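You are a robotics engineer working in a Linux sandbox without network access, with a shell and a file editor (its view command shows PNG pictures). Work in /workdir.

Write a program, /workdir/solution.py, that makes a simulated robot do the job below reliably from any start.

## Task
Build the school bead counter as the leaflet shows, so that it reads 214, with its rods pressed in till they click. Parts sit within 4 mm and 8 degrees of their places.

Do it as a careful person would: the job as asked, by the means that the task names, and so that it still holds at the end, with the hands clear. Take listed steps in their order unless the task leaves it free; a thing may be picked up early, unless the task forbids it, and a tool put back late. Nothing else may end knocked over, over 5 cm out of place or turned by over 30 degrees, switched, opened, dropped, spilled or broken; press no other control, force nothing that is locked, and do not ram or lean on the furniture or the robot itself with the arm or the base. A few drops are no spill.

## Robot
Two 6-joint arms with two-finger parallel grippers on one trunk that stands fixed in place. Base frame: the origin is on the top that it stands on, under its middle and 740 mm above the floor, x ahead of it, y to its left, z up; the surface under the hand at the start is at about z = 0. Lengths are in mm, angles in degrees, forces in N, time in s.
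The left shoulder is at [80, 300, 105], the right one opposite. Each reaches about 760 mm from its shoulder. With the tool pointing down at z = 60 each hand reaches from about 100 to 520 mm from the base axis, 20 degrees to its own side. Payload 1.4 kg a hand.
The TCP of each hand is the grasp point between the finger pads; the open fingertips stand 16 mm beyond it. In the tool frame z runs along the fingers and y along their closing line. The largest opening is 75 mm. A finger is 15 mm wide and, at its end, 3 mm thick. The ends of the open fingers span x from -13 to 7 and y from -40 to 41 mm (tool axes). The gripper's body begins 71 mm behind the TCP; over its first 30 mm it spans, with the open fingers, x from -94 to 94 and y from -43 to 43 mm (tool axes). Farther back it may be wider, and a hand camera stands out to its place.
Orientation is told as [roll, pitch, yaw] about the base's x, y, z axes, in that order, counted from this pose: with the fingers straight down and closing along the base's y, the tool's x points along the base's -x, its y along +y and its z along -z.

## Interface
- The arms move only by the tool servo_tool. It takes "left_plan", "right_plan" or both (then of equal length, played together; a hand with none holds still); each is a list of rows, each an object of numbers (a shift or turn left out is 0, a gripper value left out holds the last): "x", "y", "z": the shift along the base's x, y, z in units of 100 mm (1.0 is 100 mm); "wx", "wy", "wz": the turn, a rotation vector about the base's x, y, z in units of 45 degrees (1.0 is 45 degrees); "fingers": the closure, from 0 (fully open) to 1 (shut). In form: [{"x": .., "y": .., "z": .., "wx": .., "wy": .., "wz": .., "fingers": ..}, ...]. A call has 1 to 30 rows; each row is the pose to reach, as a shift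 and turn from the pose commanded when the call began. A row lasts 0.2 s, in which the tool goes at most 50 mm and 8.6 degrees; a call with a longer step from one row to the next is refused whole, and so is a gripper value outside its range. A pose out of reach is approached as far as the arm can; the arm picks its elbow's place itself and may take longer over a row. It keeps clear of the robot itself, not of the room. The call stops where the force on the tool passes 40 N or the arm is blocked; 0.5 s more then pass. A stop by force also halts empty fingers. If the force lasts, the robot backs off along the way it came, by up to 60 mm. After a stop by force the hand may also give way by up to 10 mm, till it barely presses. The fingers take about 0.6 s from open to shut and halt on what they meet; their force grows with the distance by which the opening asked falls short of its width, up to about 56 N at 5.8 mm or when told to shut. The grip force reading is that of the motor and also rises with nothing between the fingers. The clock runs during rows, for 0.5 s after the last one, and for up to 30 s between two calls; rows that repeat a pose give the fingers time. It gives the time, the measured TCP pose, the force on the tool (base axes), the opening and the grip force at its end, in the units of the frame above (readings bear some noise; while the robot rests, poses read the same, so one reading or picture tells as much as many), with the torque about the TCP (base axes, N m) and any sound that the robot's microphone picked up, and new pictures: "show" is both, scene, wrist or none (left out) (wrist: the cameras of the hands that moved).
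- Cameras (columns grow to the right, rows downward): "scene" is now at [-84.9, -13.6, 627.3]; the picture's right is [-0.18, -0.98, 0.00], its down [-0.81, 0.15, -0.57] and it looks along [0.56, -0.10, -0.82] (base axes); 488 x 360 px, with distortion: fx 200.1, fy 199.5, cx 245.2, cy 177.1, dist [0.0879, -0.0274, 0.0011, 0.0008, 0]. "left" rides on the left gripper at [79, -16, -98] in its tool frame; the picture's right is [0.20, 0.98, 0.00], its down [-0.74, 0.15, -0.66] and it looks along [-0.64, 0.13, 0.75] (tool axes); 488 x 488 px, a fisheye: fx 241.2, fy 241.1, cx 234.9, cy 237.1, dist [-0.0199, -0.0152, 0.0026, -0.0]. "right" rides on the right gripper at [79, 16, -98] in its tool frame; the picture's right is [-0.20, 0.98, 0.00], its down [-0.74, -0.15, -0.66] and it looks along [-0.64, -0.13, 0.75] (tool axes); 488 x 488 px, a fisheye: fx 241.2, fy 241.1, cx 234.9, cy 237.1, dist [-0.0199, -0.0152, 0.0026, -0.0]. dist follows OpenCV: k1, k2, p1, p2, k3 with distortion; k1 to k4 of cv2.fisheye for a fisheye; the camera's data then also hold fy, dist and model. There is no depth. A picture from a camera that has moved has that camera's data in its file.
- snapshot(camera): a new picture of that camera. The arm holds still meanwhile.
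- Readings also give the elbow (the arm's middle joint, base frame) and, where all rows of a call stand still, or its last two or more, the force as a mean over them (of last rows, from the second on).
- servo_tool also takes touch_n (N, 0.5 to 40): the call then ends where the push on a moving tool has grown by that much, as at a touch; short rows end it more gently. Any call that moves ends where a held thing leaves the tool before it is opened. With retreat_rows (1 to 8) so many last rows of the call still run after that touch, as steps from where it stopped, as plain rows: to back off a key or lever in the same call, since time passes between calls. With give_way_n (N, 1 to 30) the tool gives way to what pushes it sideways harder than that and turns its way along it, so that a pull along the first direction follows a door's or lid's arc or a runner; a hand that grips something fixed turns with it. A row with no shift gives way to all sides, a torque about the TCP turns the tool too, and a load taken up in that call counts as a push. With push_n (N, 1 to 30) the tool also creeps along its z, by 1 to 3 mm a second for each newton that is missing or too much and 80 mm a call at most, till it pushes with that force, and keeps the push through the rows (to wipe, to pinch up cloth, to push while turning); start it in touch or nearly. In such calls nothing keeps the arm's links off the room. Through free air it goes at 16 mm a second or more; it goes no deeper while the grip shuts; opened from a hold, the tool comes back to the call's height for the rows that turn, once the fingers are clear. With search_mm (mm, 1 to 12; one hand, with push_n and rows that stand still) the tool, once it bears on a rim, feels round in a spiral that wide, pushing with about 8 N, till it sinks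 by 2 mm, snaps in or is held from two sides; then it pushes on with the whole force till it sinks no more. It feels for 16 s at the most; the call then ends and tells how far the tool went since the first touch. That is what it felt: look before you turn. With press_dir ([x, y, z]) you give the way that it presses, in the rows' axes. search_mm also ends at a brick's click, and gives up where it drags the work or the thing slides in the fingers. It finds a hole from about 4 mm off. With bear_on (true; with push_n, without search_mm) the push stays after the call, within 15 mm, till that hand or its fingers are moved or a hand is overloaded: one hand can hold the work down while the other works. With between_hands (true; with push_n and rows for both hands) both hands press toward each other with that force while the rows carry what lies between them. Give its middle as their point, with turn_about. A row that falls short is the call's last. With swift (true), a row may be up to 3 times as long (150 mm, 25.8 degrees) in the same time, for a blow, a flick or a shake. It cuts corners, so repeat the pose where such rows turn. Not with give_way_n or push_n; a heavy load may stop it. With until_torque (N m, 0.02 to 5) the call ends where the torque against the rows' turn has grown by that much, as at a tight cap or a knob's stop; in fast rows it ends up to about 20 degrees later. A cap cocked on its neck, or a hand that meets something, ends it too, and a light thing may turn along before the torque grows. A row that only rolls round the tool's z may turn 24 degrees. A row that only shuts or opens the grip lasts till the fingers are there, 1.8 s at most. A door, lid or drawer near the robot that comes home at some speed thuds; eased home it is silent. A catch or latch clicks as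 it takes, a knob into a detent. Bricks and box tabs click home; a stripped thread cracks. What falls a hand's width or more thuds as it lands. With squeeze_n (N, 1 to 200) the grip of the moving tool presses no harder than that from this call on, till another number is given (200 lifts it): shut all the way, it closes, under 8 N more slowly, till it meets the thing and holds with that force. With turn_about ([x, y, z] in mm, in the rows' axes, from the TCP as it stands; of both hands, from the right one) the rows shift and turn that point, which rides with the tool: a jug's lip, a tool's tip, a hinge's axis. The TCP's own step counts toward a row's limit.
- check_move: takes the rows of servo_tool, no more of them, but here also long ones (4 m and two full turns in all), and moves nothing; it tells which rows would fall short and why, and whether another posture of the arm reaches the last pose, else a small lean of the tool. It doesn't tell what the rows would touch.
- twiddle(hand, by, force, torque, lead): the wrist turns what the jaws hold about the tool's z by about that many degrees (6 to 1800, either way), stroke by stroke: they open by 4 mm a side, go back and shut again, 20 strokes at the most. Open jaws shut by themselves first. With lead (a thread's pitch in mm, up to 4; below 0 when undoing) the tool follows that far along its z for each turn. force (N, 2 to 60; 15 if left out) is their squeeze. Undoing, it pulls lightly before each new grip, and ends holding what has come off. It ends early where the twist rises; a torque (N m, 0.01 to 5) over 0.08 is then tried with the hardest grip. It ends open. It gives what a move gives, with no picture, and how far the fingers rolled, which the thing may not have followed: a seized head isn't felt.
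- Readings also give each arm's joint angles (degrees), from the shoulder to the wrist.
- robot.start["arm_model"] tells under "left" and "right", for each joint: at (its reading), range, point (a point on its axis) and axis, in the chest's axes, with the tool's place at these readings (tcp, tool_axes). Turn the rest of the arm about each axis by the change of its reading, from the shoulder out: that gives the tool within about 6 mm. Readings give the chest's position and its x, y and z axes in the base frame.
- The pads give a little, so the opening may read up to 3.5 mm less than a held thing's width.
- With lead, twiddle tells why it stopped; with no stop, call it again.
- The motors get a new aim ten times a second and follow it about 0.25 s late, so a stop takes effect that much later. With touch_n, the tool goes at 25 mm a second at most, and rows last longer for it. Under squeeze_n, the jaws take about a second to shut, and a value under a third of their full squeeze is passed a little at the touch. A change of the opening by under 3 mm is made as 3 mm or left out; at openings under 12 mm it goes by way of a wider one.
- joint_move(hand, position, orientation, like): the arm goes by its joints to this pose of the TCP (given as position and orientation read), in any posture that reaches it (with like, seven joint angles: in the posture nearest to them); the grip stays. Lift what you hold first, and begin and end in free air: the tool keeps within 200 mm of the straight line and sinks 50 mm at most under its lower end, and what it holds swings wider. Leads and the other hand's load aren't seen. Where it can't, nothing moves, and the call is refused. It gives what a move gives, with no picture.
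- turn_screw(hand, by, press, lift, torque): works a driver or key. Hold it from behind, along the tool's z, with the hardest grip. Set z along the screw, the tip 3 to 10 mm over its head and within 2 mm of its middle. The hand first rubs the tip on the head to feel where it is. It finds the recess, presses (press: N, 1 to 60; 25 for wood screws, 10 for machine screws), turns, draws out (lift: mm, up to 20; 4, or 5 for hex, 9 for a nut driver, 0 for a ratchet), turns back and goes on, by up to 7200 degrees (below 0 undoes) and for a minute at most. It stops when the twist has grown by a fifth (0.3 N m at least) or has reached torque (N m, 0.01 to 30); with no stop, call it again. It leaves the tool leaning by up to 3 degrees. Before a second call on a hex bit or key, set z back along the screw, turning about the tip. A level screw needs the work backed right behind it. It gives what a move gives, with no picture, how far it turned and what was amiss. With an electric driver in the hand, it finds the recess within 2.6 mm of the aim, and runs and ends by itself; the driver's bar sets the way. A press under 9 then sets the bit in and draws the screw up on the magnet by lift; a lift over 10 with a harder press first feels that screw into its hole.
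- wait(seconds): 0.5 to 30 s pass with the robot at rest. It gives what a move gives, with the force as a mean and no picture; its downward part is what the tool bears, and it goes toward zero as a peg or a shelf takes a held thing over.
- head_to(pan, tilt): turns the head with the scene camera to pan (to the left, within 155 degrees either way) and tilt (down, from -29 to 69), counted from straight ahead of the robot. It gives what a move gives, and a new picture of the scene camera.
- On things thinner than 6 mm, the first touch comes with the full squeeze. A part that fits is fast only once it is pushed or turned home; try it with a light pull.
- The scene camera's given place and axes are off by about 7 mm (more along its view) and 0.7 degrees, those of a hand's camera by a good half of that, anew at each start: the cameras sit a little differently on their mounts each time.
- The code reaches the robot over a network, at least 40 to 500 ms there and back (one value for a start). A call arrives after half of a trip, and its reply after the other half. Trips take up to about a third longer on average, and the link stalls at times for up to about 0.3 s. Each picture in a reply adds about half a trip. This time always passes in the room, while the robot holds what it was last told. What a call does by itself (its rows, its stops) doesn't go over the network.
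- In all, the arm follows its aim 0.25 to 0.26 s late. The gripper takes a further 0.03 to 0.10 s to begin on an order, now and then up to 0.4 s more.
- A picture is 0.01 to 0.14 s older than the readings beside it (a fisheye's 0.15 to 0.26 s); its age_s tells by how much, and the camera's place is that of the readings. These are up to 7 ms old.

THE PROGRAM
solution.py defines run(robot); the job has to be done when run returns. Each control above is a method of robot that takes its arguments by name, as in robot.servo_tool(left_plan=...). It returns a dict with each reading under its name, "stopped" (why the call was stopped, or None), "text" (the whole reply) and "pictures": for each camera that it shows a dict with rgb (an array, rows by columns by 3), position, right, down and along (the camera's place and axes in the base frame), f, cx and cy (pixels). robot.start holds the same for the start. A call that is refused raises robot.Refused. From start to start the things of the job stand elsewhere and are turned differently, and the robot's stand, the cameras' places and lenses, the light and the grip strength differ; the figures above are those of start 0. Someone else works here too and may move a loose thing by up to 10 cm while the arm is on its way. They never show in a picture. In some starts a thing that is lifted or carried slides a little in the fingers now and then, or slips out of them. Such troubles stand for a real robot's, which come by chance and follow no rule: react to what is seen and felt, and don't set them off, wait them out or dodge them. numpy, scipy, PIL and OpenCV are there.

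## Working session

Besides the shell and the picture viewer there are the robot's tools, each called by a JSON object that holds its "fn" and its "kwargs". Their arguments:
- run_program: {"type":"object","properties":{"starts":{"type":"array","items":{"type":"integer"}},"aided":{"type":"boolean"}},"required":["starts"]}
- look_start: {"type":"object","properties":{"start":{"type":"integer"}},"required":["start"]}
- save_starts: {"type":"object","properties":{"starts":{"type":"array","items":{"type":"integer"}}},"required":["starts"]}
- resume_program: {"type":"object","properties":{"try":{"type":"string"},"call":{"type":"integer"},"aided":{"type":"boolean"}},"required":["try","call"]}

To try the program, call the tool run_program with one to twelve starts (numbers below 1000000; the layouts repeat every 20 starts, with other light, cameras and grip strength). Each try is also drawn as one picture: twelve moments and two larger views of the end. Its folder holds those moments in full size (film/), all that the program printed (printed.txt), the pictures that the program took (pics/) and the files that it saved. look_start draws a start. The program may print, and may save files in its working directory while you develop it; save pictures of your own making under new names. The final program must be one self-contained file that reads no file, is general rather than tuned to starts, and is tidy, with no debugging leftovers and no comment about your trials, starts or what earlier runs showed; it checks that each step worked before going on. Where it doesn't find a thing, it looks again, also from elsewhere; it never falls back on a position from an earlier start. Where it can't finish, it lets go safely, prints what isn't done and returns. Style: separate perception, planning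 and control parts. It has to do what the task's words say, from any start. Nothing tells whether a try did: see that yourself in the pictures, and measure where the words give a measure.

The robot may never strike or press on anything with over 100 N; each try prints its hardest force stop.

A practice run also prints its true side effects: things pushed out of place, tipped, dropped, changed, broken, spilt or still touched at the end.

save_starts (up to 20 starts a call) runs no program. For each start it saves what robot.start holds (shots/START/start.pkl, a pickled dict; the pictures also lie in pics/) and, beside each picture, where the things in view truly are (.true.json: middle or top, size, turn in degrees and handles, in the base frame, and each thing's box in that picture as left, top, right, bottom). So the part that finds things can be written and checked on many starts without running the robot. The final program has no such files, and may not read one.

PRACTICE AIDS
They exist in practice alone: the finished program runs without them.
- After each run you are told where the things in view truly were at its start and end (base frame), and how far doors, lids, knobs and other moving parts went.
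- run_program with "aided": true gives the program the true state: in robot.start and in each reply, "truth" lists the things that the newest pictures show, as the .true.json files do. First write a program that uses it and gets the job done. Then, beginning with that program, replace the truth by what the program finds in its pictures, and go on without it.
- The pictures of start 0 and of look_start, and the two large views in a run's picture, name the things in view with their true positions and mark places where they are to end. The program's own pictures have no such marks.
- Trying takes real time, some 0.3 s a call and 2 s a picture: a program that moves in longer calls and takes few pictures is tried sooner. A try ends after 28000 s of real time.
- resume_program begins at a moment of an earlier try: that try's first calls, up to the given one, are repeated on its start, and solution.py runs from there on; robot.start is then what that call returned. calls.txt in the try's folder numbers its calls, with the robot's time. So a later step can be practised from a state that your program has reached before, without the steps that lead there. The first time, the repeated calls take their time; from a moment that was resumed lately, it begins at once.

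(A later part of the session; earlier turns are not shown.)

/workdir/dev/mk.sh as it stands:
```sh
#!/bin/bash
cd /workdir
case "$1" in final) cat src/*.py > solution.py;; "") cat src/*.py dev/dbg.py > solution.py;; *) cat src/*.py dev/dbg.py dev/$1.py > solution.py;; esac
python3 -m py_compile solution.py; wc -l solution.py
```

View /workdir/runs/022_start100/film.png

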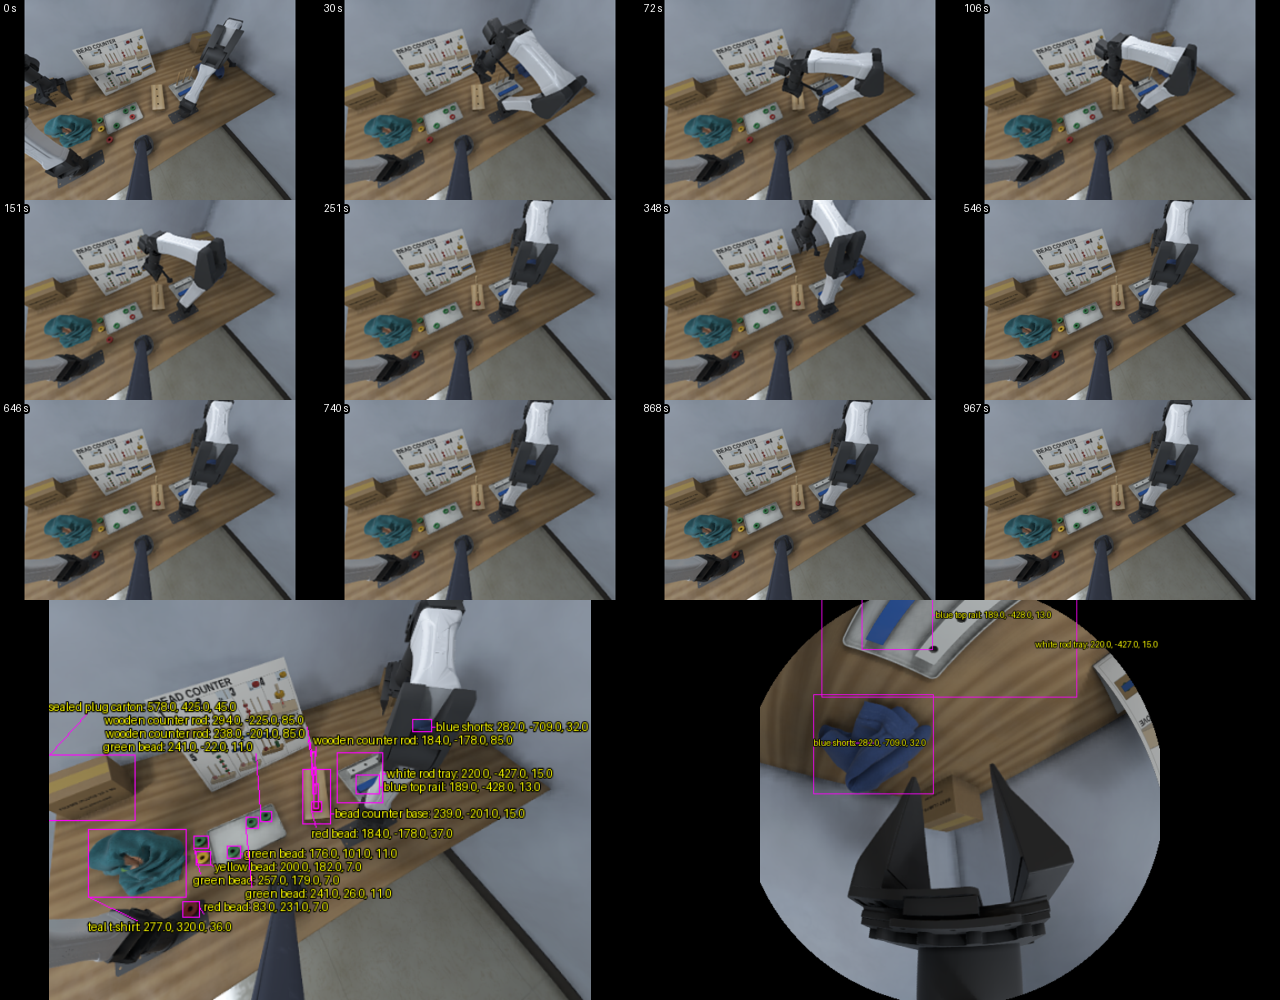

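View /workdir/runs/022_start111/film.png

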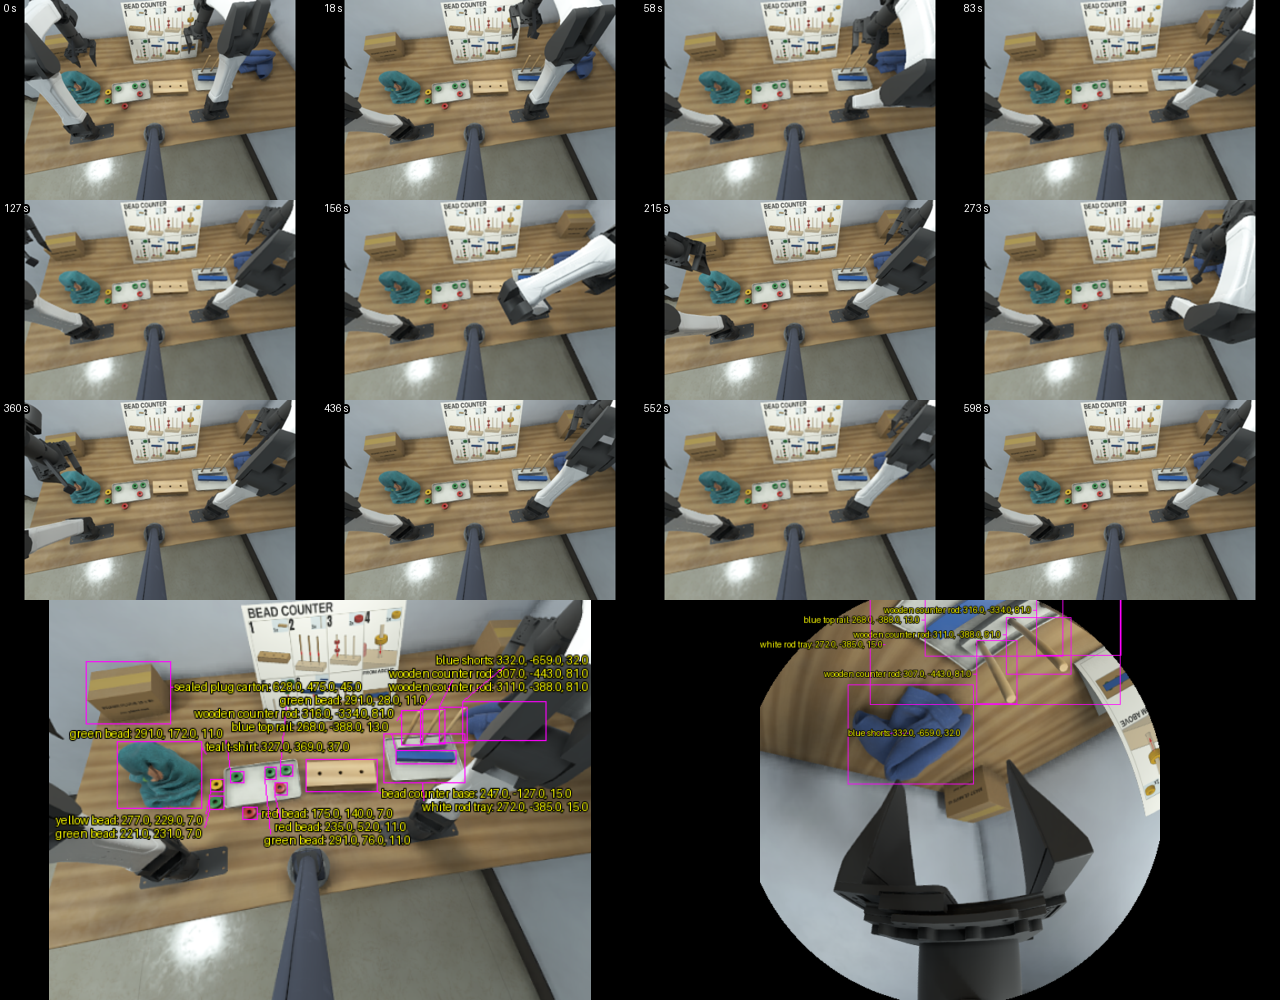

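```bash
cd /workdir && cp -r src /tmp/src_022 && ls runs/022_start111 runs/022_start111/pics | head -60; wc -l src/*; cat dev/rp.py; cat dev/dbg.py
```

```text
runs/022_start111:
calls.txt
film
film.png
pics
printed.txt
solution.py

runs/022_start111/pics:
000_left.json
000_left.png
000_right.json
000_right.png
000_scene.json
000_scene.png
006_left.json
006_left.png
009_scene.json
009_scene.png
011_right.json
011_right.png
014_right.json
014_right.png
015_scene.json
015_scene.png
019_right.json
019_right.png
022_right.json
022_right.png
025_right.json
025_right.png
027_right.json
027_right.png
030_right.json
030_right.png
032_right.json
032_right.png
036_right.json
036_right.png
038_right.json
038_right.png
043_scene.json
043_scene.png
047_left.json
047_left.png
050_left.json
050_left.png
053_left.json
053_left.png
055_left.json
055_left.png
058_left.json
058_left.png
060_left.json
060_left.png
063_left.json
063_left.png
065_left.json
065_left.png
068_left.json
   326 src/10_geometry.py
   436 src/20_parts.py
   472 src/30_vision.py
   337 src/35_scene.py
   446 src/40_planning.py
   426 src/50_control.py
   157 src/60_task.py
  2600 total
# replays the scene-level events of a run with the present perception code
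from L import *
TN={'base':'bead counter base','rod':'wooden counter rod','rail':'blue top rail','bead tray':'white bead tray','rod tray':'white rod tray'}
def short(p): return p.colour[0].upper() if isinstance(p,Bead) else {'base':'B','rod':'r','rail':'RL','bead tray':'bt','rod tray':'rt','rod holder':'H','part':'t'}.get(p.name,'f')
FITS=[];_fp=fit_parts
def fit_parts(view,parts,*a):
    S=_fp(view,parts,*a)
    if S: FITS.append('/'.join(f'{short(p)}{"*" if isinstance(p.parent,Arm) else ""}{"" if S[p]>=p.least_support else "!"}{min(99,100*S[p]):.0f}' for p in parts if p in S))
    return S
import L as _L;_L.fit_parts=fit_parts
class Replay:
    def __init__(s,run):
        s.R=R=glob.glob('/workdir/runs/'+run)[0];s.L=L=pickle.load(open(R+'/log.pkl','rb'));s.E=pickle.load(open(R+'/events.pkl','rb'))
        s.PNG=dict(zip([i for i,l in enumerate(L) if i and l[2].get('pictures')],[f for f in sorted(glob.glob(R+'/pics/*.png'),key=lambda f:int(os.path.basename(f).split('_')[0])) if '/000_' not in f]))
        class F: start=L[0][2]
        s.w=Worker(F);s.sc=s.w.scene;s.H={h.side:h for h in s.w.hands};s.view=None;s.vi=None
    def picture(s,i,c):
        p=s.L[i][2]['pictures'][c];return p if i==0 else dict(p,rgb=cv2.imread(s.PNG[i])[...,::-1])
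    def dec(s,x):
        k=x[0]
        if k=='view':
            if s.vi!=x[1:3]:
                h=s.H.get(x[1]);s.vi=x[1:3]
                if h: h.arm.opening=x[3]
                s.view=View(s.picture(x[2],x[1]),h.camera,h.fingers) if h else View(s.picture(x[2],'scene'),s.w.head)
            return s.view
        if k=='arm': return s.H[x[1]].arm
        if k=='part': return s.sc.parts[x[1]]
        if k=='seat': return RailSeat(s.sc.base) if x[1]=='RailSeat' else Seat(s.sc.table if x[2]<0 else s.sc.parts[x[2]],*x[3:])
        if k=='tuple': return tuple(s.dec(y) for y in x[1])
        return x[1]
    def true_of(s,p):
        T=s.L[s.vi[1]][2].get('truth') or [];T=T.get('things',T) if isinstance(T,dict) else T
        c=[np.array(t['centre'],float) for t in T if t['name']==TN.get(p.name,p.name)]
        return min(c,key=lambda c:np.linalg.norm(c-p.position())) if c else None
    def err(s,p):
        t=s.true_of(p);return None if t is None else p.position()-t
    def __iter__(s):
        for name,i,a,k in s.E:
            if name=='moved': s.H[a].arm.moved_to(k);continue
            args=[s.dec(x) for x in a];FITS.clear();s.before=(name,i,args)
            if getattr(s,'stop',None)==i and name=='observe': return
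            if name=='set_down' and (k.get('lost') or args[2:]==[True]): name,args,k='dropped',args[:1],{}
            if name=='dropped': s.last=args[0]
            if name=='observe' and getattr(s,'want',0) and getattr(s,'last',0) and s.last.fell and len(args)==1: args=args+[(s.last,)];k={}
            r=getattr(s.sc,name)(*args,**k)
            yield name,i,args,r
    def line(s,i,args):
        out=f'[{i}] '+' '.join(FITS)
        for p in list(args[1] if len(args)>1 else [])+[p for p in s.sc.parts if isinstance(p.parent,Arm)]:
            out+=f' | {short(p)} e{s.err(p)}'+(f' {s.sc.belief.mean[p.block]}' if p.parent is not None else '')
        return out
np.set_printoptions(precision=1)
if __name__=='__main__':
    rp=Replay(sys.argv[1]);a,b=map(int,sys.argv[2:4]);ims=[]
    for name,i,args,r in rp:
        if i>b: break
        if i>=a and name=='observe':
            print(rp.line(i,args))
            if str(i) in sys.argv[4:]: cv2.imwrite(f'/tmp/r{i}.jpg',overlay(rp.view,[p for p in rp.sc.parts if p.known],rp.sc.screens,2))
        elif i>=a: print(f'[{i}]',name)


# ---------------- development wrapper ----------------
import pickle,time,traceback,builtins
np.set_printoptions(precision=1,suppress=True,linewidth=220)
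TR=[];LOG=[];STATE={'truth':None,'t':0,'fits':[],'n':0,'pic':0,'ims':[]}
def tr(*a): TR.append(f'[{len(LOG)-1} {STATE["t"]:.0f}s] '+' '.join(map(str,a)))
def print(*a): tr('PRINT',*a);builtins.print(f'[{len(LOG)-1}]',*a)
class Logged:
    def __init__(s,robot): s._r=robot;s.start=robot.start;s.Refused=robot.Refused;LOG.append(('start',{},robot.start))
    def __getattr__(s,name):
        def call(**kw):
            rep=getattr(s._r,name)(**kw);small=dict(rep)
            if rep.get('pictures'): small['pictures']={k:{a:b for a,b in v.items() if a!='rgb'} for k,v in rep['pictures'].items()}
            LOG.append((name,kw,small));STATE['t']=rep.get('time_s',STATE['t'])
            if rep.get('pictures'): STATE['truth']=rep.get('truth');STATE['pic']=len(LOG)-1
            if rep.get('heard') or rep.get('stopped'): tr('HEARD',rep.get('heard'),'STOP',rep['stopped'])
            extra=[l for l in rep['text'].split('\n') if l and not l.startswith(('left_','right_','chest','head','time','left joints','right joints','heard'))]
            if extra and name not in('snapshot','check_move'): tr('TEXT',extra)
            return rep
        return call
def overlay(view,scene,gain=110):
    im=np.clip(view.image[...,::-1]*gain*[.75,1,1.16],0,255).astype(np.uint8);sc=2
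    im=cv2.resize(im,None,fx=sc,fy=sc,interpolation=cv2.INTER_CUBIC)
    for p in scene.parts:
        if not p.known: continue
        o=Outline(view,p,*scene.screens(p))
        if len(o.local)==0: continue
        pl,me=o.edges(3.);good=((np.abs(pl)<1.2)&(me>.25)).any(1)
        for u,g in zip(o.start,good):
            x,y=np.round((u+.5)*sc-.5).astype(int)
            if 0<=x<im.shape[1] and 0<=y<im.shape[0]: im[y:y+2,x:x+2]=(0,0,255) if p.lost else (255,255,0) if g else (255,0,255)
    cv2.putText(im,str(len(LOG)-1),(5,40),0,1.3,(0,255,255),3)
    return im
def short(p): return p.colour[0].upper() if isinstance(p,Bead) else {'base':'B','rod':'r','rail':'RL','bead tray':'bt','rod tray':'rt','rod holder':'H','part':'t'}.get(p.name,'f')
_fit_parts=fit_parts
def fit_parts(view,parts,*a):
    S=_fit_parts(view,parts,*a)
    if S: STATE['fits'].append('/'.join(f'{short(p)}{"*" if isinstance(p.parent,Arm) else ""}{"" if S[p]>=p.least_support else "!"}{min(99,100*S[p]):.0f}' for p in parts if p in S))
    return S
TN={'base':'bead counter base','rod':'wooden counter rod','rail':'blue top rail','bead tray':'white bead tray','rod tray':'white rod tray'}
def true_of(p):
    T=STATE['truth'] or [];T=T.get('things',T) if isinstance(T,dict) else T
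    c=[np.array(t['centre'],float) for t in T if t['name']==TN.get(p.name,p.name)]
    return min(c,key=lambda c:np.linalg.norm(c-p.position())) if c else None
def true_full(p):
    T=STATE['truth'] or [];T=T.get('things',T) if isinstance(T,dict) else T
    c=[t for t in T if t['name']==TN.get(p.name,p.name)]
    t=min(c,key=lambda t:np.linalg.norm(t['centre']-p.position()),default=None)
    return t and (t['centre'],t['tilt'],t['foot_top_z'])
def hook(cls,name,after,before=None):
    f=getattr(cls,name)
    def g(self,*a,**k):
        if before: before(self,*a,**k)
        r=f(self,*a,**k)
        if after: after(self,r,*a,**k)
        return r
    setattr(cls,name,g)
def seen(self,r,view,wanted=(),around=None):
    out='look '+' '.join(STATE['fits']);STATE['fits']=[]
    ps=list(wanted)+[p for p in self.parts if isinstance(p.parent,Arm)]
    for p in ps:
        t=true_of(p);out+=f' | {short(p)} {p.position()}'+('' if t is None else f' e{p.position()-t}')
        if isinstance(p.parent,(Arm,Base)): out+=f' {"held" if isinstance(p.parent,Arm) else "seat"} {self.belief.mean[p.block]}'
    for p in ps:
        if p.fell and p.parent is None: out+=f' tilt {np.degrees(np.arccos(p.pose()[2,2])):.0f} roll {p.roll} lost {p.lost} true {true_full(p)}'
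    tr(out);cv2.imwrite(f'o{len(LOG)-1:03d}.jpg',overlay(view,self),[1,85])
hook(Scene,'observe',seen)
def over(self,r,view):
    tr('overview',[(short(p),p.position()[:2].round().tolist()) for p in self.parts if not p.lost and p.parent is None]);cv2.imwrite(f'o{len(LOG)-1:03d}.jpg',overlay(view,self),[1,85])
hook(Scene,'overview',over);hook(Scene,'first_overview',over)
hook(Scene,'calibrate',lambda s,r,v:tr('calibrate',r))
def desc(arm,P):
    lean=np.degrees(np.arctan2(-P[2,0],-P[2,2]));h=bearing(np.cross(P[:3,1],EZ))
    return f'{arm.side[0]} {P[:3,3].round()} L{lean:.0f} d{wrap(h-bearing(P[:3,3]-arm.foot)):.0f} m{arm.margin(P):.0f}'
hook(Worker,'pick',None,lambda s,g:tr('PICK',g.part.name,desc(g.arm,g.pose()),'o',g.opening))
hook(Worker,'drag',None,lambda s,g:tr('DRAG',g.part.name,g.arm.side,g.pose()[:3,3],'z',g.pose()[:3,2]*100,'x',g.pose()[:3,0]*100,'way',g.way))
def chosen(s,r,options,lee=None):
    tr('chosen',type(r).__name__,r and desc(r.arm,r.pose()),r and round(r.score,1),lee,'rejected',STATE.pop('rej',0))
hook(Worker,'first_in_reach',chosen)
def cleared(s,r,readings): STATE['rej']=STATE.get('rej',0)+(not r)
hook(Hand,'clears_robot',cleared)
hook(Worker,'put_down',None,lambda s,h,pl:tr('PUT DOWN',[p.pose()[:3,3].round() for p in pl[:4]]))
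hook(Worker,'go_to_lookout',lambda s,r,hs,t,f=None:tr('lookout',r and desc(r.arm,r.arm.pose()),'at',t))
hook(Scene,'grasped',lambda s,r,arm,p:tr('grasped',arm.opening,p.origin[:3,3],p.origin[:3,2]*57.3))
def rel(p,seat): return apply(inverse(seat.pose()),p.underside()+p.half[2]*EZ)
hook(Scene,'missed',None,lambda s,p,seat:tr('MISSED',rel(p,seat)))
hook(Scene,'entered',None,lambda s,p,seat:tr('entered',rel(p,seat)))
hook(Assembly,'attempt',None,lambda s,name,a:tr('==',name))
def force(h): return np.array(next(r for n,k,r in LOG[::-1] if h.side+'_contact_force' in r)[h.side+'_contact_force'])
hook(Hand,'push',lambda h,r,pose,stride,F=0:tr('push',F,'rest',h.arm.pose()[:3,3]-pose[:3,3],'F',force(h),'w',h.arm.opening))
def settled(h,r,pose,tol,point=(0,0,0)):
    m=apply(pose,point)-apply(h.arm.pose(),point)
    if np.linalg.norm(m*[1,1,.6])>tol: tr('unsettled',m,round(gap_between(pose,h.arm.pose())[1],1),'F',force(h))
hook(Hand,'settle',settled)
def followed(h,r,poses,*a,**k):
    d,w=gap_between(poses[-1],h.arm.pose())
    if d>9 or w>3: tr('lag',round(d,1),round(w,1),h.arm.pose()[:3,3]-poses[-1][:3,3],'F',force(h))
hook(Hand,'follow',followed)
EV=[];DEPTH=[0]
def enc(sc,x):
    if isinstance(x,View): return ('view',x.fingers.parent.side if x.fingers else 'scene',STATE['pic'],x.fingers and x.fingers.parent.opening)
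    if isinstance(x,Arm): return ('arm',x.side)
    if isinstance(x,Part): return ('part',sc.parts.index(x))
    if isinstance(x,Seat): return ('seat',type(x).__name__,-1 if x.body is sc.table else sc.parts.index(x.body),x.local,x.depth,x.hole)
    if isinstance(x,tuple): return ('tuple',[enc(sc,y) for y in x])
    return ('raw',x)
def record(name):
    f=getattr(Scene,name)
    def g(self,*a,**k):
        if not DEPTH[0]: EV.append((name,len(LOG)-1,[enc(self,x) for x in a],k))
        DEPTH[0]+=1
        try: return f(self,*a,**k)
        finally: DEPTH[0]-=1
    setattr(Scene,name,g)
for _n in 'grasped missed entered released dropped set_down overview first_overview note_hems calibrate anchor observe'.split(): record(_n)
hook(Arm,'moved_to',lambda s,r,reading:EV.append(('moved',len(LOG)-1,s.side,reading)))
_run=run
def run(robot):
    t0=time.time()
    try: _run(Logged(robot))
    except Exception: print(traceback.format_exc())
    finally:
        builtins.print('calls',len(LOG),'pics',sum(n=='snapshot' for n,k,r in LOG),'cpu %.0f'%time.process_time())
        open('trace.txt','w').write('\n'.join(TR)+'\n');pickle.dump(LOG,open('log.pkl','wb'));pickle.dump(EV,open('events.pkl','wb'))
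```

```bash
cd /workdir && dev/mk.sh && cat src/35_scene.py
```

```text
2725 solution.py


class Scene:
    """Keeps track of the parts: fits them anew in each view, and searches for those that aren't in their place."""
    DRIFT = np.array([0.3, 0.3, 0.0, 0.0, 0.0, 0.15])
    NUDGE = np.array([6.0, 6.0, 0.0, 0.0, 0.0, 3.0])
    ANYWHERE = np.array([40.0, 40.0, 0.0, 0.0, 0.0, 8.0])
    PROPPED = np.array([4.0, 4.0, 4.0, 6.0, 7.0, 0.0])
    SWAY = np.array([0.0, 0.0, 0.0, 0.08, 0.08, 0.0])
    SIGHT = 480.0
    GIVE = 0.8

    def __init__(self, belief):
        self.belief = belief
        self.table, self.base, self.rail = Body(belief), Base(belief), Rail(belief)
        self.bead_tray, self.rod_tray = Tray(belief, "bead tray", 215, 130), Tray(belief, "rod tray", 210, 155)
        self.holder = Holder(belief, self.rod_tray)
        self.rods = [Rod(belief, self.holder) for _ in range(3)]
        self.beads = [Bead(belief, colour) for colour, count in COLUMNS for _ in range(count)]
        self.parts = [self.base, self.bead_tray, self.rod_tray, self.holder, self.rail] + self.rods + self.beads
        self.heaps, self.hems = [], []

    # ---- What is known

    def obstacles(self, *left_out):
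        """The solids of all that stands on the table."""
        standing = [part for part in self.parts if part.known and not part.is_held()]
        return self.heaps + [solid for part in standing if part not in left_out for solid in part.solids()]

    def screens(self, part):
        """The solids that may hide a part, and those against which its edges don't show."""
        others = [other for other in self.parts if other is not part and other.known and not other.root().lost]
        alike = [other for other in others if isinstance(other, Bead) and other.colour == part.colour]
        return tuple([solid for other in group for solid in other.solids()] for group in (others, alike))

    def floor(self, point):
        """The height at which a small thing rests at this point."""
        for part, height in ((self.base, 2 * Base.half[2]), (self.bead_tray, Tray.FLOOR), (self.rod_tray, Tray.FLOOR)):
            if part.known and part.covers(point):
                return height
        return 0.0

    def loose_beads(self, colour):
        return [bead for bead in self.beads if bead.colour == colour and bead.parent is not self.base]

    # ---- What the hands have done and felt

    @staticmethod
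    def _free(part):
        if part.is_held():
            part.parent.load = None
        elif part.parent is not None:
            part.parent.detach(part)

    def grasped(self, arm, part):
        """The arm has shut its fingers on the part, which lines the part up with the pads."""
        local = inverse(arm.pose()) @ part.pose()
        point = np.clip(inverse(local)[:3, 3], -part.spine, part.spine)
        up = unit(local[:3, 2] * [1, 0, 1])
        across = EY if part.is_round else EY * np.sign(local[1, 1])
        axes = np.column_stack([np.cross(across, up), across, up])
        sigma = part.HELD_SIGMA + part.fell * np.array([0.0, 0.0, 0.0, 0.0, 1.5, 0.0])
        self._free(part)
        part.place(frame(apply(local, point) * [1, 0, 1] - axes @ point, axes), sigma, arm, point)
        arm.load, part.fell = part, False

    def _felt(self, part, seat, axes, expected):
        """The held part lies at this distance from its seat along each of the axes."""
        miss = expected - axes @ (part.underside() + part.half[2] * EZ - seat.pose()[:3, 3])
        jacobian = axes @ motions(part.twists() - seat.body.twists(), part.underside())
        self.belief.correct(self.belief.save(), jacobian, miss, np.full(len(axes), 0.7 ** -2))

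    def _swayed(self, seat):
        """The rods have some play in their holes: those that were touched may lean anew."""
        for rod in seat.rods():
            rod.place(rod.origin, rod.SEATED_SIGMA, self.base, rod.pivot)

    def missed(self, part, seat):
        """The held part bears on the rim of its seat."""
        self._felt(part, seat, EZ[None], -self.GIVE)
        self._swayed(seat)

    def entered(self, part, seat):
        self._felt(part, seat, np.array([EX, EY]), 0.0)

    def released(self, arm, seat):
        """The arm has let go of its part at a seat."""
        part = arm.load
        if seat.body is self.table:
            self.set_down(part, part.position())
            part.lost = part.fell = bool(part.roll)
            return
        host = self.base if isinstance(seat.body, Rod) else seat.body
        self._free(part)
        self._swayed(seat)
        host.attach(part, seat.hole)
        host.root().loosen(self.NUDGE / 4)

    def _resting_pose(self, part, point, heading):
        floor = self.floor(point) if isinstance(part, (Bead, Rod, Rail)) else 0.0
        return flat_frame([*point[:2], floor + abs(apply(part.LYING, part.half)[2])], heading) @ part.LYING

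    def set_down(self, part, point):
        """The part is neither held nor in the counter, but rests at about this point."""
        self._free(part)
        part.place(self._resting_pose(part, point, part.heading()), np.zeros(6))
        part.stir(self.NUDGE / 3)

    def dropped(self, part):
        """The part has gone from where it was, and may lie in any way."""
        part.fell_from = part.underside()
        self.set_down(part, part.position())
        part.lost = part.fell = True

    # ---- Pictures of the head's camera

    def overview(self, view):
        """Takes rough places for the lost parts from a view of the whole table."""
        self._search_beads(view, WORK_LOW, WORK_HIGH)
        for part in (self.base, self.bead_tray, self.rod_tray, self.rail):
            if part.lost and part.parent is None:
                self._search(view, part, WORK_LOW, WORK_HIGH)

    def first_overview(self, view):
        """Finds the base, the beads with their tray, and the heaps of cloth."""
        self.heaps = [Solid(frame(point), [0.7 * radius, 0.7 * radius, min(125.0, 2.5 * radius)], True)
                      for point, radius in find_cloth(view, 30.0, 25.0)]
        self._search(view, self.base, WORK_LOW, WORK_HIGH)
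        spots = [point for colour, count in COLUMNS for point in find_beads(view, colour)[:count]]
        if spots:
            self._search(view, self.bead_tray, *self._region(np.median(spots, 0)))
        self._search_beads(view, WORK_LOW, WORK_HIGH)

    def note_hems(self, view):
        """Notes how far the cloth spreads over the table."""
        self.hems = [Solid(frame(point), [radius, radius, 25.0], True) for point, radius in find_cloth(view, 5.0, 17.0)]

    # ---- Pictures of the hands' cameras

    def calibrate(self, view):
        """Lines up a hand's camera with the holes and beads; returns whether enough of them matched."""
        marks = [(bead.colour, bead, np.zeros(3)) for bead in self.beads if not bead.lost]
        spots = [(colour, view.project(point)) for colour, _ in COLUMNS for point in find_beads(view, colour)]
        if not self.base.lost:
            marks += [("hole", self.base, self.base.mouth(hole) - 1.4 * EZ) for hole in range(3)]
            spots += [("hole", view.project(point)) for point in find_holes(view, self.base.position())]
        return len(marks) > 2 and match_marks(view, marks, spots) > 2

    def anchor(self, arm):
        """Ties the frame of all poses to an arm: pictures can't tell a shift or turn of everything together."""
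        self.belief.freeze(np.r_[arm.shift[:2], arm.offset[0]])

    def observe(self, view, wanted=(), around=None):
        """Fits the parts in sight and searches for lost ones, around a point or their last place.

        Returns the parts that the view confirms.
        """
        confirmed, load, roots = [], view.camera.parent.load, [part.root() for part in wanted]
        if load:
            self._track_held(view, load)
        for rod in filter(None, self.base.rods):
            rod.loosen(self.SWAY)
        for part in self.parts:
            if part.parent is not None:
                continue
            in_sight = part in roots or np.linalg.norm(part.position() - view.eye()) < self.SIGHT
            found = self._track(view, part) if in_sight and part.known and not (part.fell and part.lost) else None
            if found is not None:
                part.lost = not found
            sought = part in roots or (found == [] and part in (self.base, self.rod_tray, self.bead_tray))
            if part.lost and sought:
                found = self._search(view, part, *self._region(part.position() if around is None else around))
            confirmed += found or []
            if found and part is self.rod_tray and not self.holder.known:
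                confirmed += self._find_holder(view)
        confirmed += self._search_beads(view, *self._region(view.eye(), self.SIGHT))
        if self.rail in confirmed and self.rail.fell and self.rail.parent is None:
            self.rail.roll = read_sockets(view, self.rail, self.screens(self.rail)[0])
        if self.base in confirmed and not any(self.base.stacks):
            self.base.sense = np.clip(self.base.sense + read_labels(view, self.base, self.screens(self.base)[0]), -9, 9)
        return confirmed

    def _fit(self, view, part):
        """Fits a part with what it carries; returns those whose outlines lie on edges, or None if little shows."""
        carried = [other for other in self.parts if other.known and other is not part and other.root() is part]
        supports = fit_parts(view, [part] + carried, self.screens)
        if not supports:
            return None
        found = [other for other, support in supports.items() if support >= other.least_support]
        return found if part in found else []

    def _track(self, view, part):
        """Fits a part as lying where it lay, or else as having been nudged."""
        arm, position = view.camera.parent, part.position()
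        if not part.fell and abs(self._resting_pose(part, position, 0.0)[2, 3] - position[2]) > 1:
            self.set_down(part, position)
        for sigma, slack in ((self.DRIFT, 0.0), (self.NUDGE + part.fell * self.PROPPED / 2, 3.0)):
            saved = self.belief.save()
            part.stir(sigma)
            self.belief.loosen(arm.slack, slack * arm.SLACK_SIGMA)
            found = self._fit(view, part)
            if found:
                return found
            self.belief.restore(saved)
            if found is None:
                break
        return found

    def _track_held(self, view, part):
        """Fits a held part as it last sat, or else as having slid and turned between the pads."""
        def support():
            supports = fit_parts(view, [part, *part.features], lambda shape: self.screens(part))
            return min((supports[shape] for shape in part.features or [part] if shape in supports), default=0.0)

        part.loosen(0.3 * part.HELD_SIGMA)
        saved = self.belief.save()
        steady = support()
        if steady + part.slide_gain < 0.95:
            fitted = self.belief.save()
            self.belief.restore(saved)
            part.loosen(part.SLIDE_SIGMA)
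            if support() <= max(steady + part.slide_gain, 0.6):
                self.belief.restore(fitted)

    # ---- Searching

    @staticmethod
    def _region(middle, reach=140.0):
        return (np.clip(middle[:2] - reach, WORK_LOW, WORK_HIGH - 50),
                np.clip(middle[:2] + reach, WORK_LOW + 50, WORK_HIGH))

    def _lay(self, view, part, spots, roll=0, slope=0):
        """Guesses that a part rests in this posture with its marks in line with the spots."""
        if part.known and (spots[-1] - spots[0]) @ part.way_round(spots.mean(0)) < 0:
            spots = spots[::-1]
        part.roll = roll
        pose = self._resting_pose(part, spots.mean(0), bearing(spots[-1] - spots[0]))
        low_end = part.marks()[0 if slope > 0 else -1]
        propped = pose @ frame(low_end, rotation(-slope * EY)) @ frame(-low_end)
        part.place(propped, bool(slope) * self.PROPPED, pivot=low_end)
        part.stir(self.ANYWHERE)
        pin(view, part, spots)

    @contextlib.contextmanager
    def _supposing(self, part, guess):
        """Follows a guess at a lost part's place, and takes it back unless the part has stopped being lost."""
        saved, earlier = self.belief.save(), dict(vars(part))
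        guess()
        part.lost = True
        yield
        if part.lost:
            self._free(part)
            self.belief.restore(saved)
            vars(part).update(earlier)

    def _adopt(self, view, part, guess):
        """Keeps a guess if the view confirms it, and returns what it confirms. The head's camera gives mere hints."""
        with self._supposing(part, guess):
            part.lost = False
            found = [part] if view.fingers is None else self._fit(view, part)
            part.lost = not found
        part.known |= bool(found)
        part.lost |= part.fell and view.fingers is None
        return found

    def _best_guess(self, view, part, guesses):
        """The one of these guesses at a fallen part, each with its handicap, that the view supports well, as a list."""
        best, best_support = [], part.least_support
        for guess, handicap in guesses:
            with self._supposing(part, guess):
                support = fit_parts(view, [part], self.screens).get(part, 0.0) - handicap
                support -= 0.015 * max(0.0, np.abs(part.pose()[2, :3]) @ part.half - part.position()[2])
            if support > best_support:
                best, best_support = [guess], support
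        return best

    def _try_places(self, view, part, places):
        """Tries a lost part at these sets of spots, a fallen one also in each posture and in the holes that it fits."""
        guesses = [functools.partial(self._lay, view, part, spots) for spots in places]
        if part.fell and view.fingers is not None:
            seated = [(functools.partial(host.attach, part, hole, *perch), 0.12) for host in (self.holder, self.base)
                      if host.known for hole in host.holes_for(part) for perch in host.perches_for(part, hole)]
            lying = [(functools.partial(guess, roll, slope), handicap)
                     for guess in guesses for roll, slope, handicap in part.POSTURES]
            guesses = self._best_guess(view, part, seated + lying)
        return next(filter(None, (self._adopt(view, part, guess) for guess in guesses)), [])

    def _search(self, view, part, low, high):
        """Searches a region for the base, a tray, the rail or a rod; returns what is found."""
        if isinstance(part, Bead):
            return self._try_places(view, part, [])
        if isinstance(part, Rod):
            wooden = [other for other in [self.base] + self.rods if not other.lost]
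            return self._try_places(view, part, find_rods(view, low, high, [other.solids()[0] for other in wooden]))
        others = [other for other in (self.base, self.bead_tray, self.rod_tray) if other is not part and not other.lost]
        top = 2 * part.half[2] + (Tray.FLOOR if part is self.rail else 0.0)
        rectangles = find_rectangles(view, part.half, top, part.colour or "wood", low, high, 3.0)[:3]
        places = [point + np.outer([-1, 1], part.half[0] * direction(heading)) for score, point, heading in rectangles
                  if score > 0.25 and (part is self.rail or not any(other.covers(point, 30) for other in others))]
        bare = [spots for spots in places
                if all(cloth.distance(np.linspace(*spots, 9)).min() > 0 for cloth in self.heaps + self.hems)]
        return self._try_places(view, part, bare)

    def _search_beads(self, view, low, high):
        """Gives each lost bead a place of its colour that no other bead has; returns those beads."""
        found = []
        for colour, _ in COLUMNS:
            lost = [bead for bead in self.loose_beads(colour) if bead.lost and bead.parent is None]
            taken = [solid for part in self.beads + [self.base] if not part.lost for solid in part.solids()]
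            for point in find_beads(view, colour, low, high, taken) if lost else []:
                bead = min(lost, key=lambda bead: np.linalg.norm(bead.position() - point), default=None)
                if bead and self._try_places(view, bead, [point[None]]):
                    lost.remove(bead)
                    found.append(bead)
        return found

    def _find_holder(self, view):
        """Finds on which side of their tray the rods stand; returns them with their holder."""
        def fit(side):
            self.rod_tray.loosen(self.NUDGE)
            self.holder.place(frame([0, side * Holder.OFF_MIDDLE, Tray.FLOOR + Holder.half[2] - self.rod_tray.half[2]]),
                              [0.3, 0.3, 0.3, 0.0, 0.0, 0.1], self.rod_tray)
            for hole, rod in enumerate(self.rods):
                self.holder.attach(rod, hole)
            return fit_parts(view, [self.holder, self.rod_tray] + self.rods, self.screens).get(self.holder, 0.0)

        saved, supports = self.belief.save(), {}
        for side in (1, -1):
            supports[side] = fit(side)
            self.belief.restore(saved)
        side = max(supports, key=supports.get)
        if supports[side] < max(0.6, supports[-side] + 0.15):
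            return []
        fit(side)
        for part in [self.holder] + self.rods:
            part.known, part.lost = True, False
        return [self.holder] + self.rods
```

{"fn": "run_program", "kwargs": {"starts": [111,100], "aided": true}}

```text
start 111: the program ran to its end; ended at 620 s after 276 calls; force stops 0; side effects: none; picture: runs/023_start111/film.png
truly, at the start (base frame, mm): bead counter base middle [247.0, -127.0, 15.0], turned 83.0 degrees; red bead middle [175.0, 140.0, 7.0], turned -85.0 degrees; red bead middle [235.0, 52.0, 11.0], turned -90.0 degrees; yellow bead middle [277.0, 229.0, 7.0], turned 111.0 degrees; green bead middle [291.0, 172.0, 11.0], turned -90.0 degrees; green bead middle [221.0, 231.0, 7.0], turned 107.0 degrees; green bead middle [291.0, 76.0, 11.0], turned -90.0 degrees; green bead middle [291.0, 28.0, 11.0], turned -90.0 degrees; blue top rail middle [268.0, -388.0, 13.0], turned -101.0 degrees; wooden counter rod middle [316.0, -334.0, 81.0], turned -95.0 degrees; wooden counter rod middle [311.0, -388.0, 81.0], turned -95.0 degrees; wooden counter rod middle [307.0, -443.0, 81.0], turned -95.0 degrees; teal t-shirt middle [327.0, 369.0, 37.0], its own corners (two of the hem, then the upper outer ends) [[327.0, 289.0, 2.0], [316.0, 363.0, 1.0], [421.0, 418.0, 1.0], [244.0, 315.0, 1.0]], the middle of its top edge [341.0, 453.0, 5.0], 19% lying open; white rod tray middle [272.0, -385.0, 15.0], turned -95.0 degrees; bead counter leaflet middle [558.0, -140.0, 133.0], turned -91.0 degrees; white bead tray middle [263.0, 100.0, 7.0], turned -90.0 degrees
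truly, at the end (base frame, mm): bead counter base middle [247.0, -127.0, 15.0], turned 83.0 degrees; red bead middle [175.0, 140.0, 7.0], turned -85.0 degrees; red bead middle [235.0, 52.0, 11.0], turned -90.0 degrees; yellow bead middle [277.0, 229.0, 7.0], turned 111.0 degrees; green bead middle [291.0, 172.0, 11.0], turned -90.0 degrees; green bead middle [221.0, 231.0, 7.0], turned 107.0 degrees; green bead middle [291.0, 76.0, 11.0], turned -90.0 degrees; green bead middle [291.0, 28.0, 11.0], turned -90.0 degrees; blue top rail middle [268.0, -388.0, 13.0], turned -101.0 degrees; wooden counter rod middle [316.0, -334.0, 81.0], turned -95.0 degrees; wooden counter rod middle [311.0, -388.0, 81.0], turned -95.0 degrees; wooden counter rod middle [307.0, -443.0, 81.0], turned -95.0 degrees; teal t-shirt middle [327.0, 369.0, 37.0], its own corners (two of the hem, then the upper outer ends) [[327.0, 289.0, 2.0], [316.0, 363.0, 1.0], [421.0, 418.0, 1.0], [244.0, 315.0, 1.0]], the middle of its top edge [341.0, 453.0, 5.0], 19% lying open; white rod tray middle [272.0, -385.0, 15.0], turned -95.0 degrees; blue shorts middle [332.0, -659.0, 32.0], its own corners (two of the hem, then the upper outer ends) [[296.0, -698.0, 1.0], [412.0, -672.0, 1.0], [366.0, -624.0, 4.0], [334.0, -601.0, 1.0]], the middle of its top edge [361.0, -555.0, 20.0], 23% lying open; sealed plug carton middle [628.0, 475.0, 45.0], turned -84.0 degrees
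[29] pressing in a rod: the rods aren't to be seen
[64] pressing in a rod: the rod tray isn't to be found
[98] pressing in a rod: the rod tray isn't to be found
[132] pressing in a rod: the rod tray isn't to be found
[167] pressing in a rod: the rod tray isn't to be found
[202] pressing in a rod: the rod tray isn't to be found
[238] pressing in a rod: the rod tray isn't to be found
[274] pressing in a rod: the rod tray isn't to be found
[274] Not done: pressing in a rod, and the steps after it.
calls 277 pics 118 cpu 159

start 100: the program ran to its end; ended at 481 s after 330 calls; force stops 0; side effects: none; picture: runs/023_start100/film.png
truly, at the start (base frame, mm): bead counter base middle [239.0, -201.0, 15.0], turned -23.0 degrees; red bead middle [119.0, 154.0, 7.0], turned -70.0 degrees; red bead middle [185.0, 2.0, 11.0], turned -90.0 degrees; yellow bead middle [200.0, 182.0, 7.0], turned 8.0 degrees; green bead middle [257.0, 179.0, 7.0], turned -72.0 degrees; green bead middle [176.0, 101.0, 11.0], turned 90.0 degrees; green bead middle [241.0, 26.0, 11.0], turned -90.0 degrees; green bead middle [241.0, -22.0, 11.0], turned -90.0 degrees; blue top rail middle [188.0, -428.0, 13.0], turned -88.0 degrees; wooden counter rod middle [258.0, -370.0, 81.0], turned -88.0 degrees; wooden counter rod middle [260.0, -425.0, 81.0], turned -88.0 degrees; wooden counter rod middle [262.0, -480.0, 81.0], turned -88.0 degrees; blue shorts middle [282.0, -709.0, 32.0], its own corners (two of the hem, then the upper outer ends) [[246.0, -748.0, 1.0], [362.0, -722.0, 1.0], [316.0, -674.0, 4.0], [284.0, -651.0, 1.0]], the middle of its top edge [311.0, -605.0, 20.0], 23% lying open; teal t-shirt middle [277.0, 320.0, 36.0], its own corners (two of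 the hem, then the upper outer ends) [[277.0, 239.0, 2.0], [266.0, 313.0, 1.0], [371.0, 368.0, 1.0], [194.0, 265.0, 1.0]], the middle of its top edge [291.0, 403.0, 5.0], 19% lying open; white rod tray middle [220.0, -427.0, 15.0], turned -88.0 degrees; sealed plug carton middle [578.0, 425.0, 45.0], turned -84.0 degrees
truly, at the end (base frame, mm): bead counter base middle [239.0, -201.0, 15.0], turned -23.0 degrees; red bead middle [184.0, -179.0, 50.0], turned -173.0 degrees; red bead middle [184.0, -179.0, 37.0], turned -83.0 degrees; yellow bead middle [239.0, -202.0, 37.0], turned -37.0 degrees; green bead middle [294.0, -224.0, 76.0], turned -141.0 degrees; green bead middle [294.0, -224.0, 63.0], turned 97.0 degrees; green bead middle [294.0, -224.0, 50.0], turned -98.0 degrees; green bead middle [294.0, -225.0, 37.0], turned -113.0 degrees; blue top rail middle [239.0, -202.0, 159.0], turned -21.0 degrees; wooden counter rod middle [183.0, -179.0, 85.0], turned -23.0 degrees; wooden counter rod middle [239.0, -202.0, 85.0], turned -23.0 degrees; wooden counter rod middle [295.0, -224.0, 85.0], turned -23.0 degrees; white rod tray middle [221.0, -426.0, 15.0], turned -88.0 degrees; teal t-shirt middle [277.0, 320.0, 36.0], its own corners (two of the hem, then the upper outer ends) [[277.0, 239.0, 2.0], [266.0, 313.0, 1.0], [371.0, 368.0, 1.0], [194.0, 265.0, 1.0]], the middle of its top edge [291.0, 403.0, 5.0], 19% lying open; blue shorts middle [282.0, -709.0, 32.0], its own corners (two of the hem, then the upper outer ends) [[246.0, -748.0, 1.0], [362.0, -722.0, 1.0], [316.0, -674.0, 4.0], [284.0, -651.0, 1.0]], the middle of its top edge [311.0, -605.0, 20.0], 23% lying open; sealed plug carton middle [578.0, 425.0, 45.0], turned -84.0 degrees
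[328] The bead counter is built and reads 214.
calls 331 pics 73 cpu 70
```

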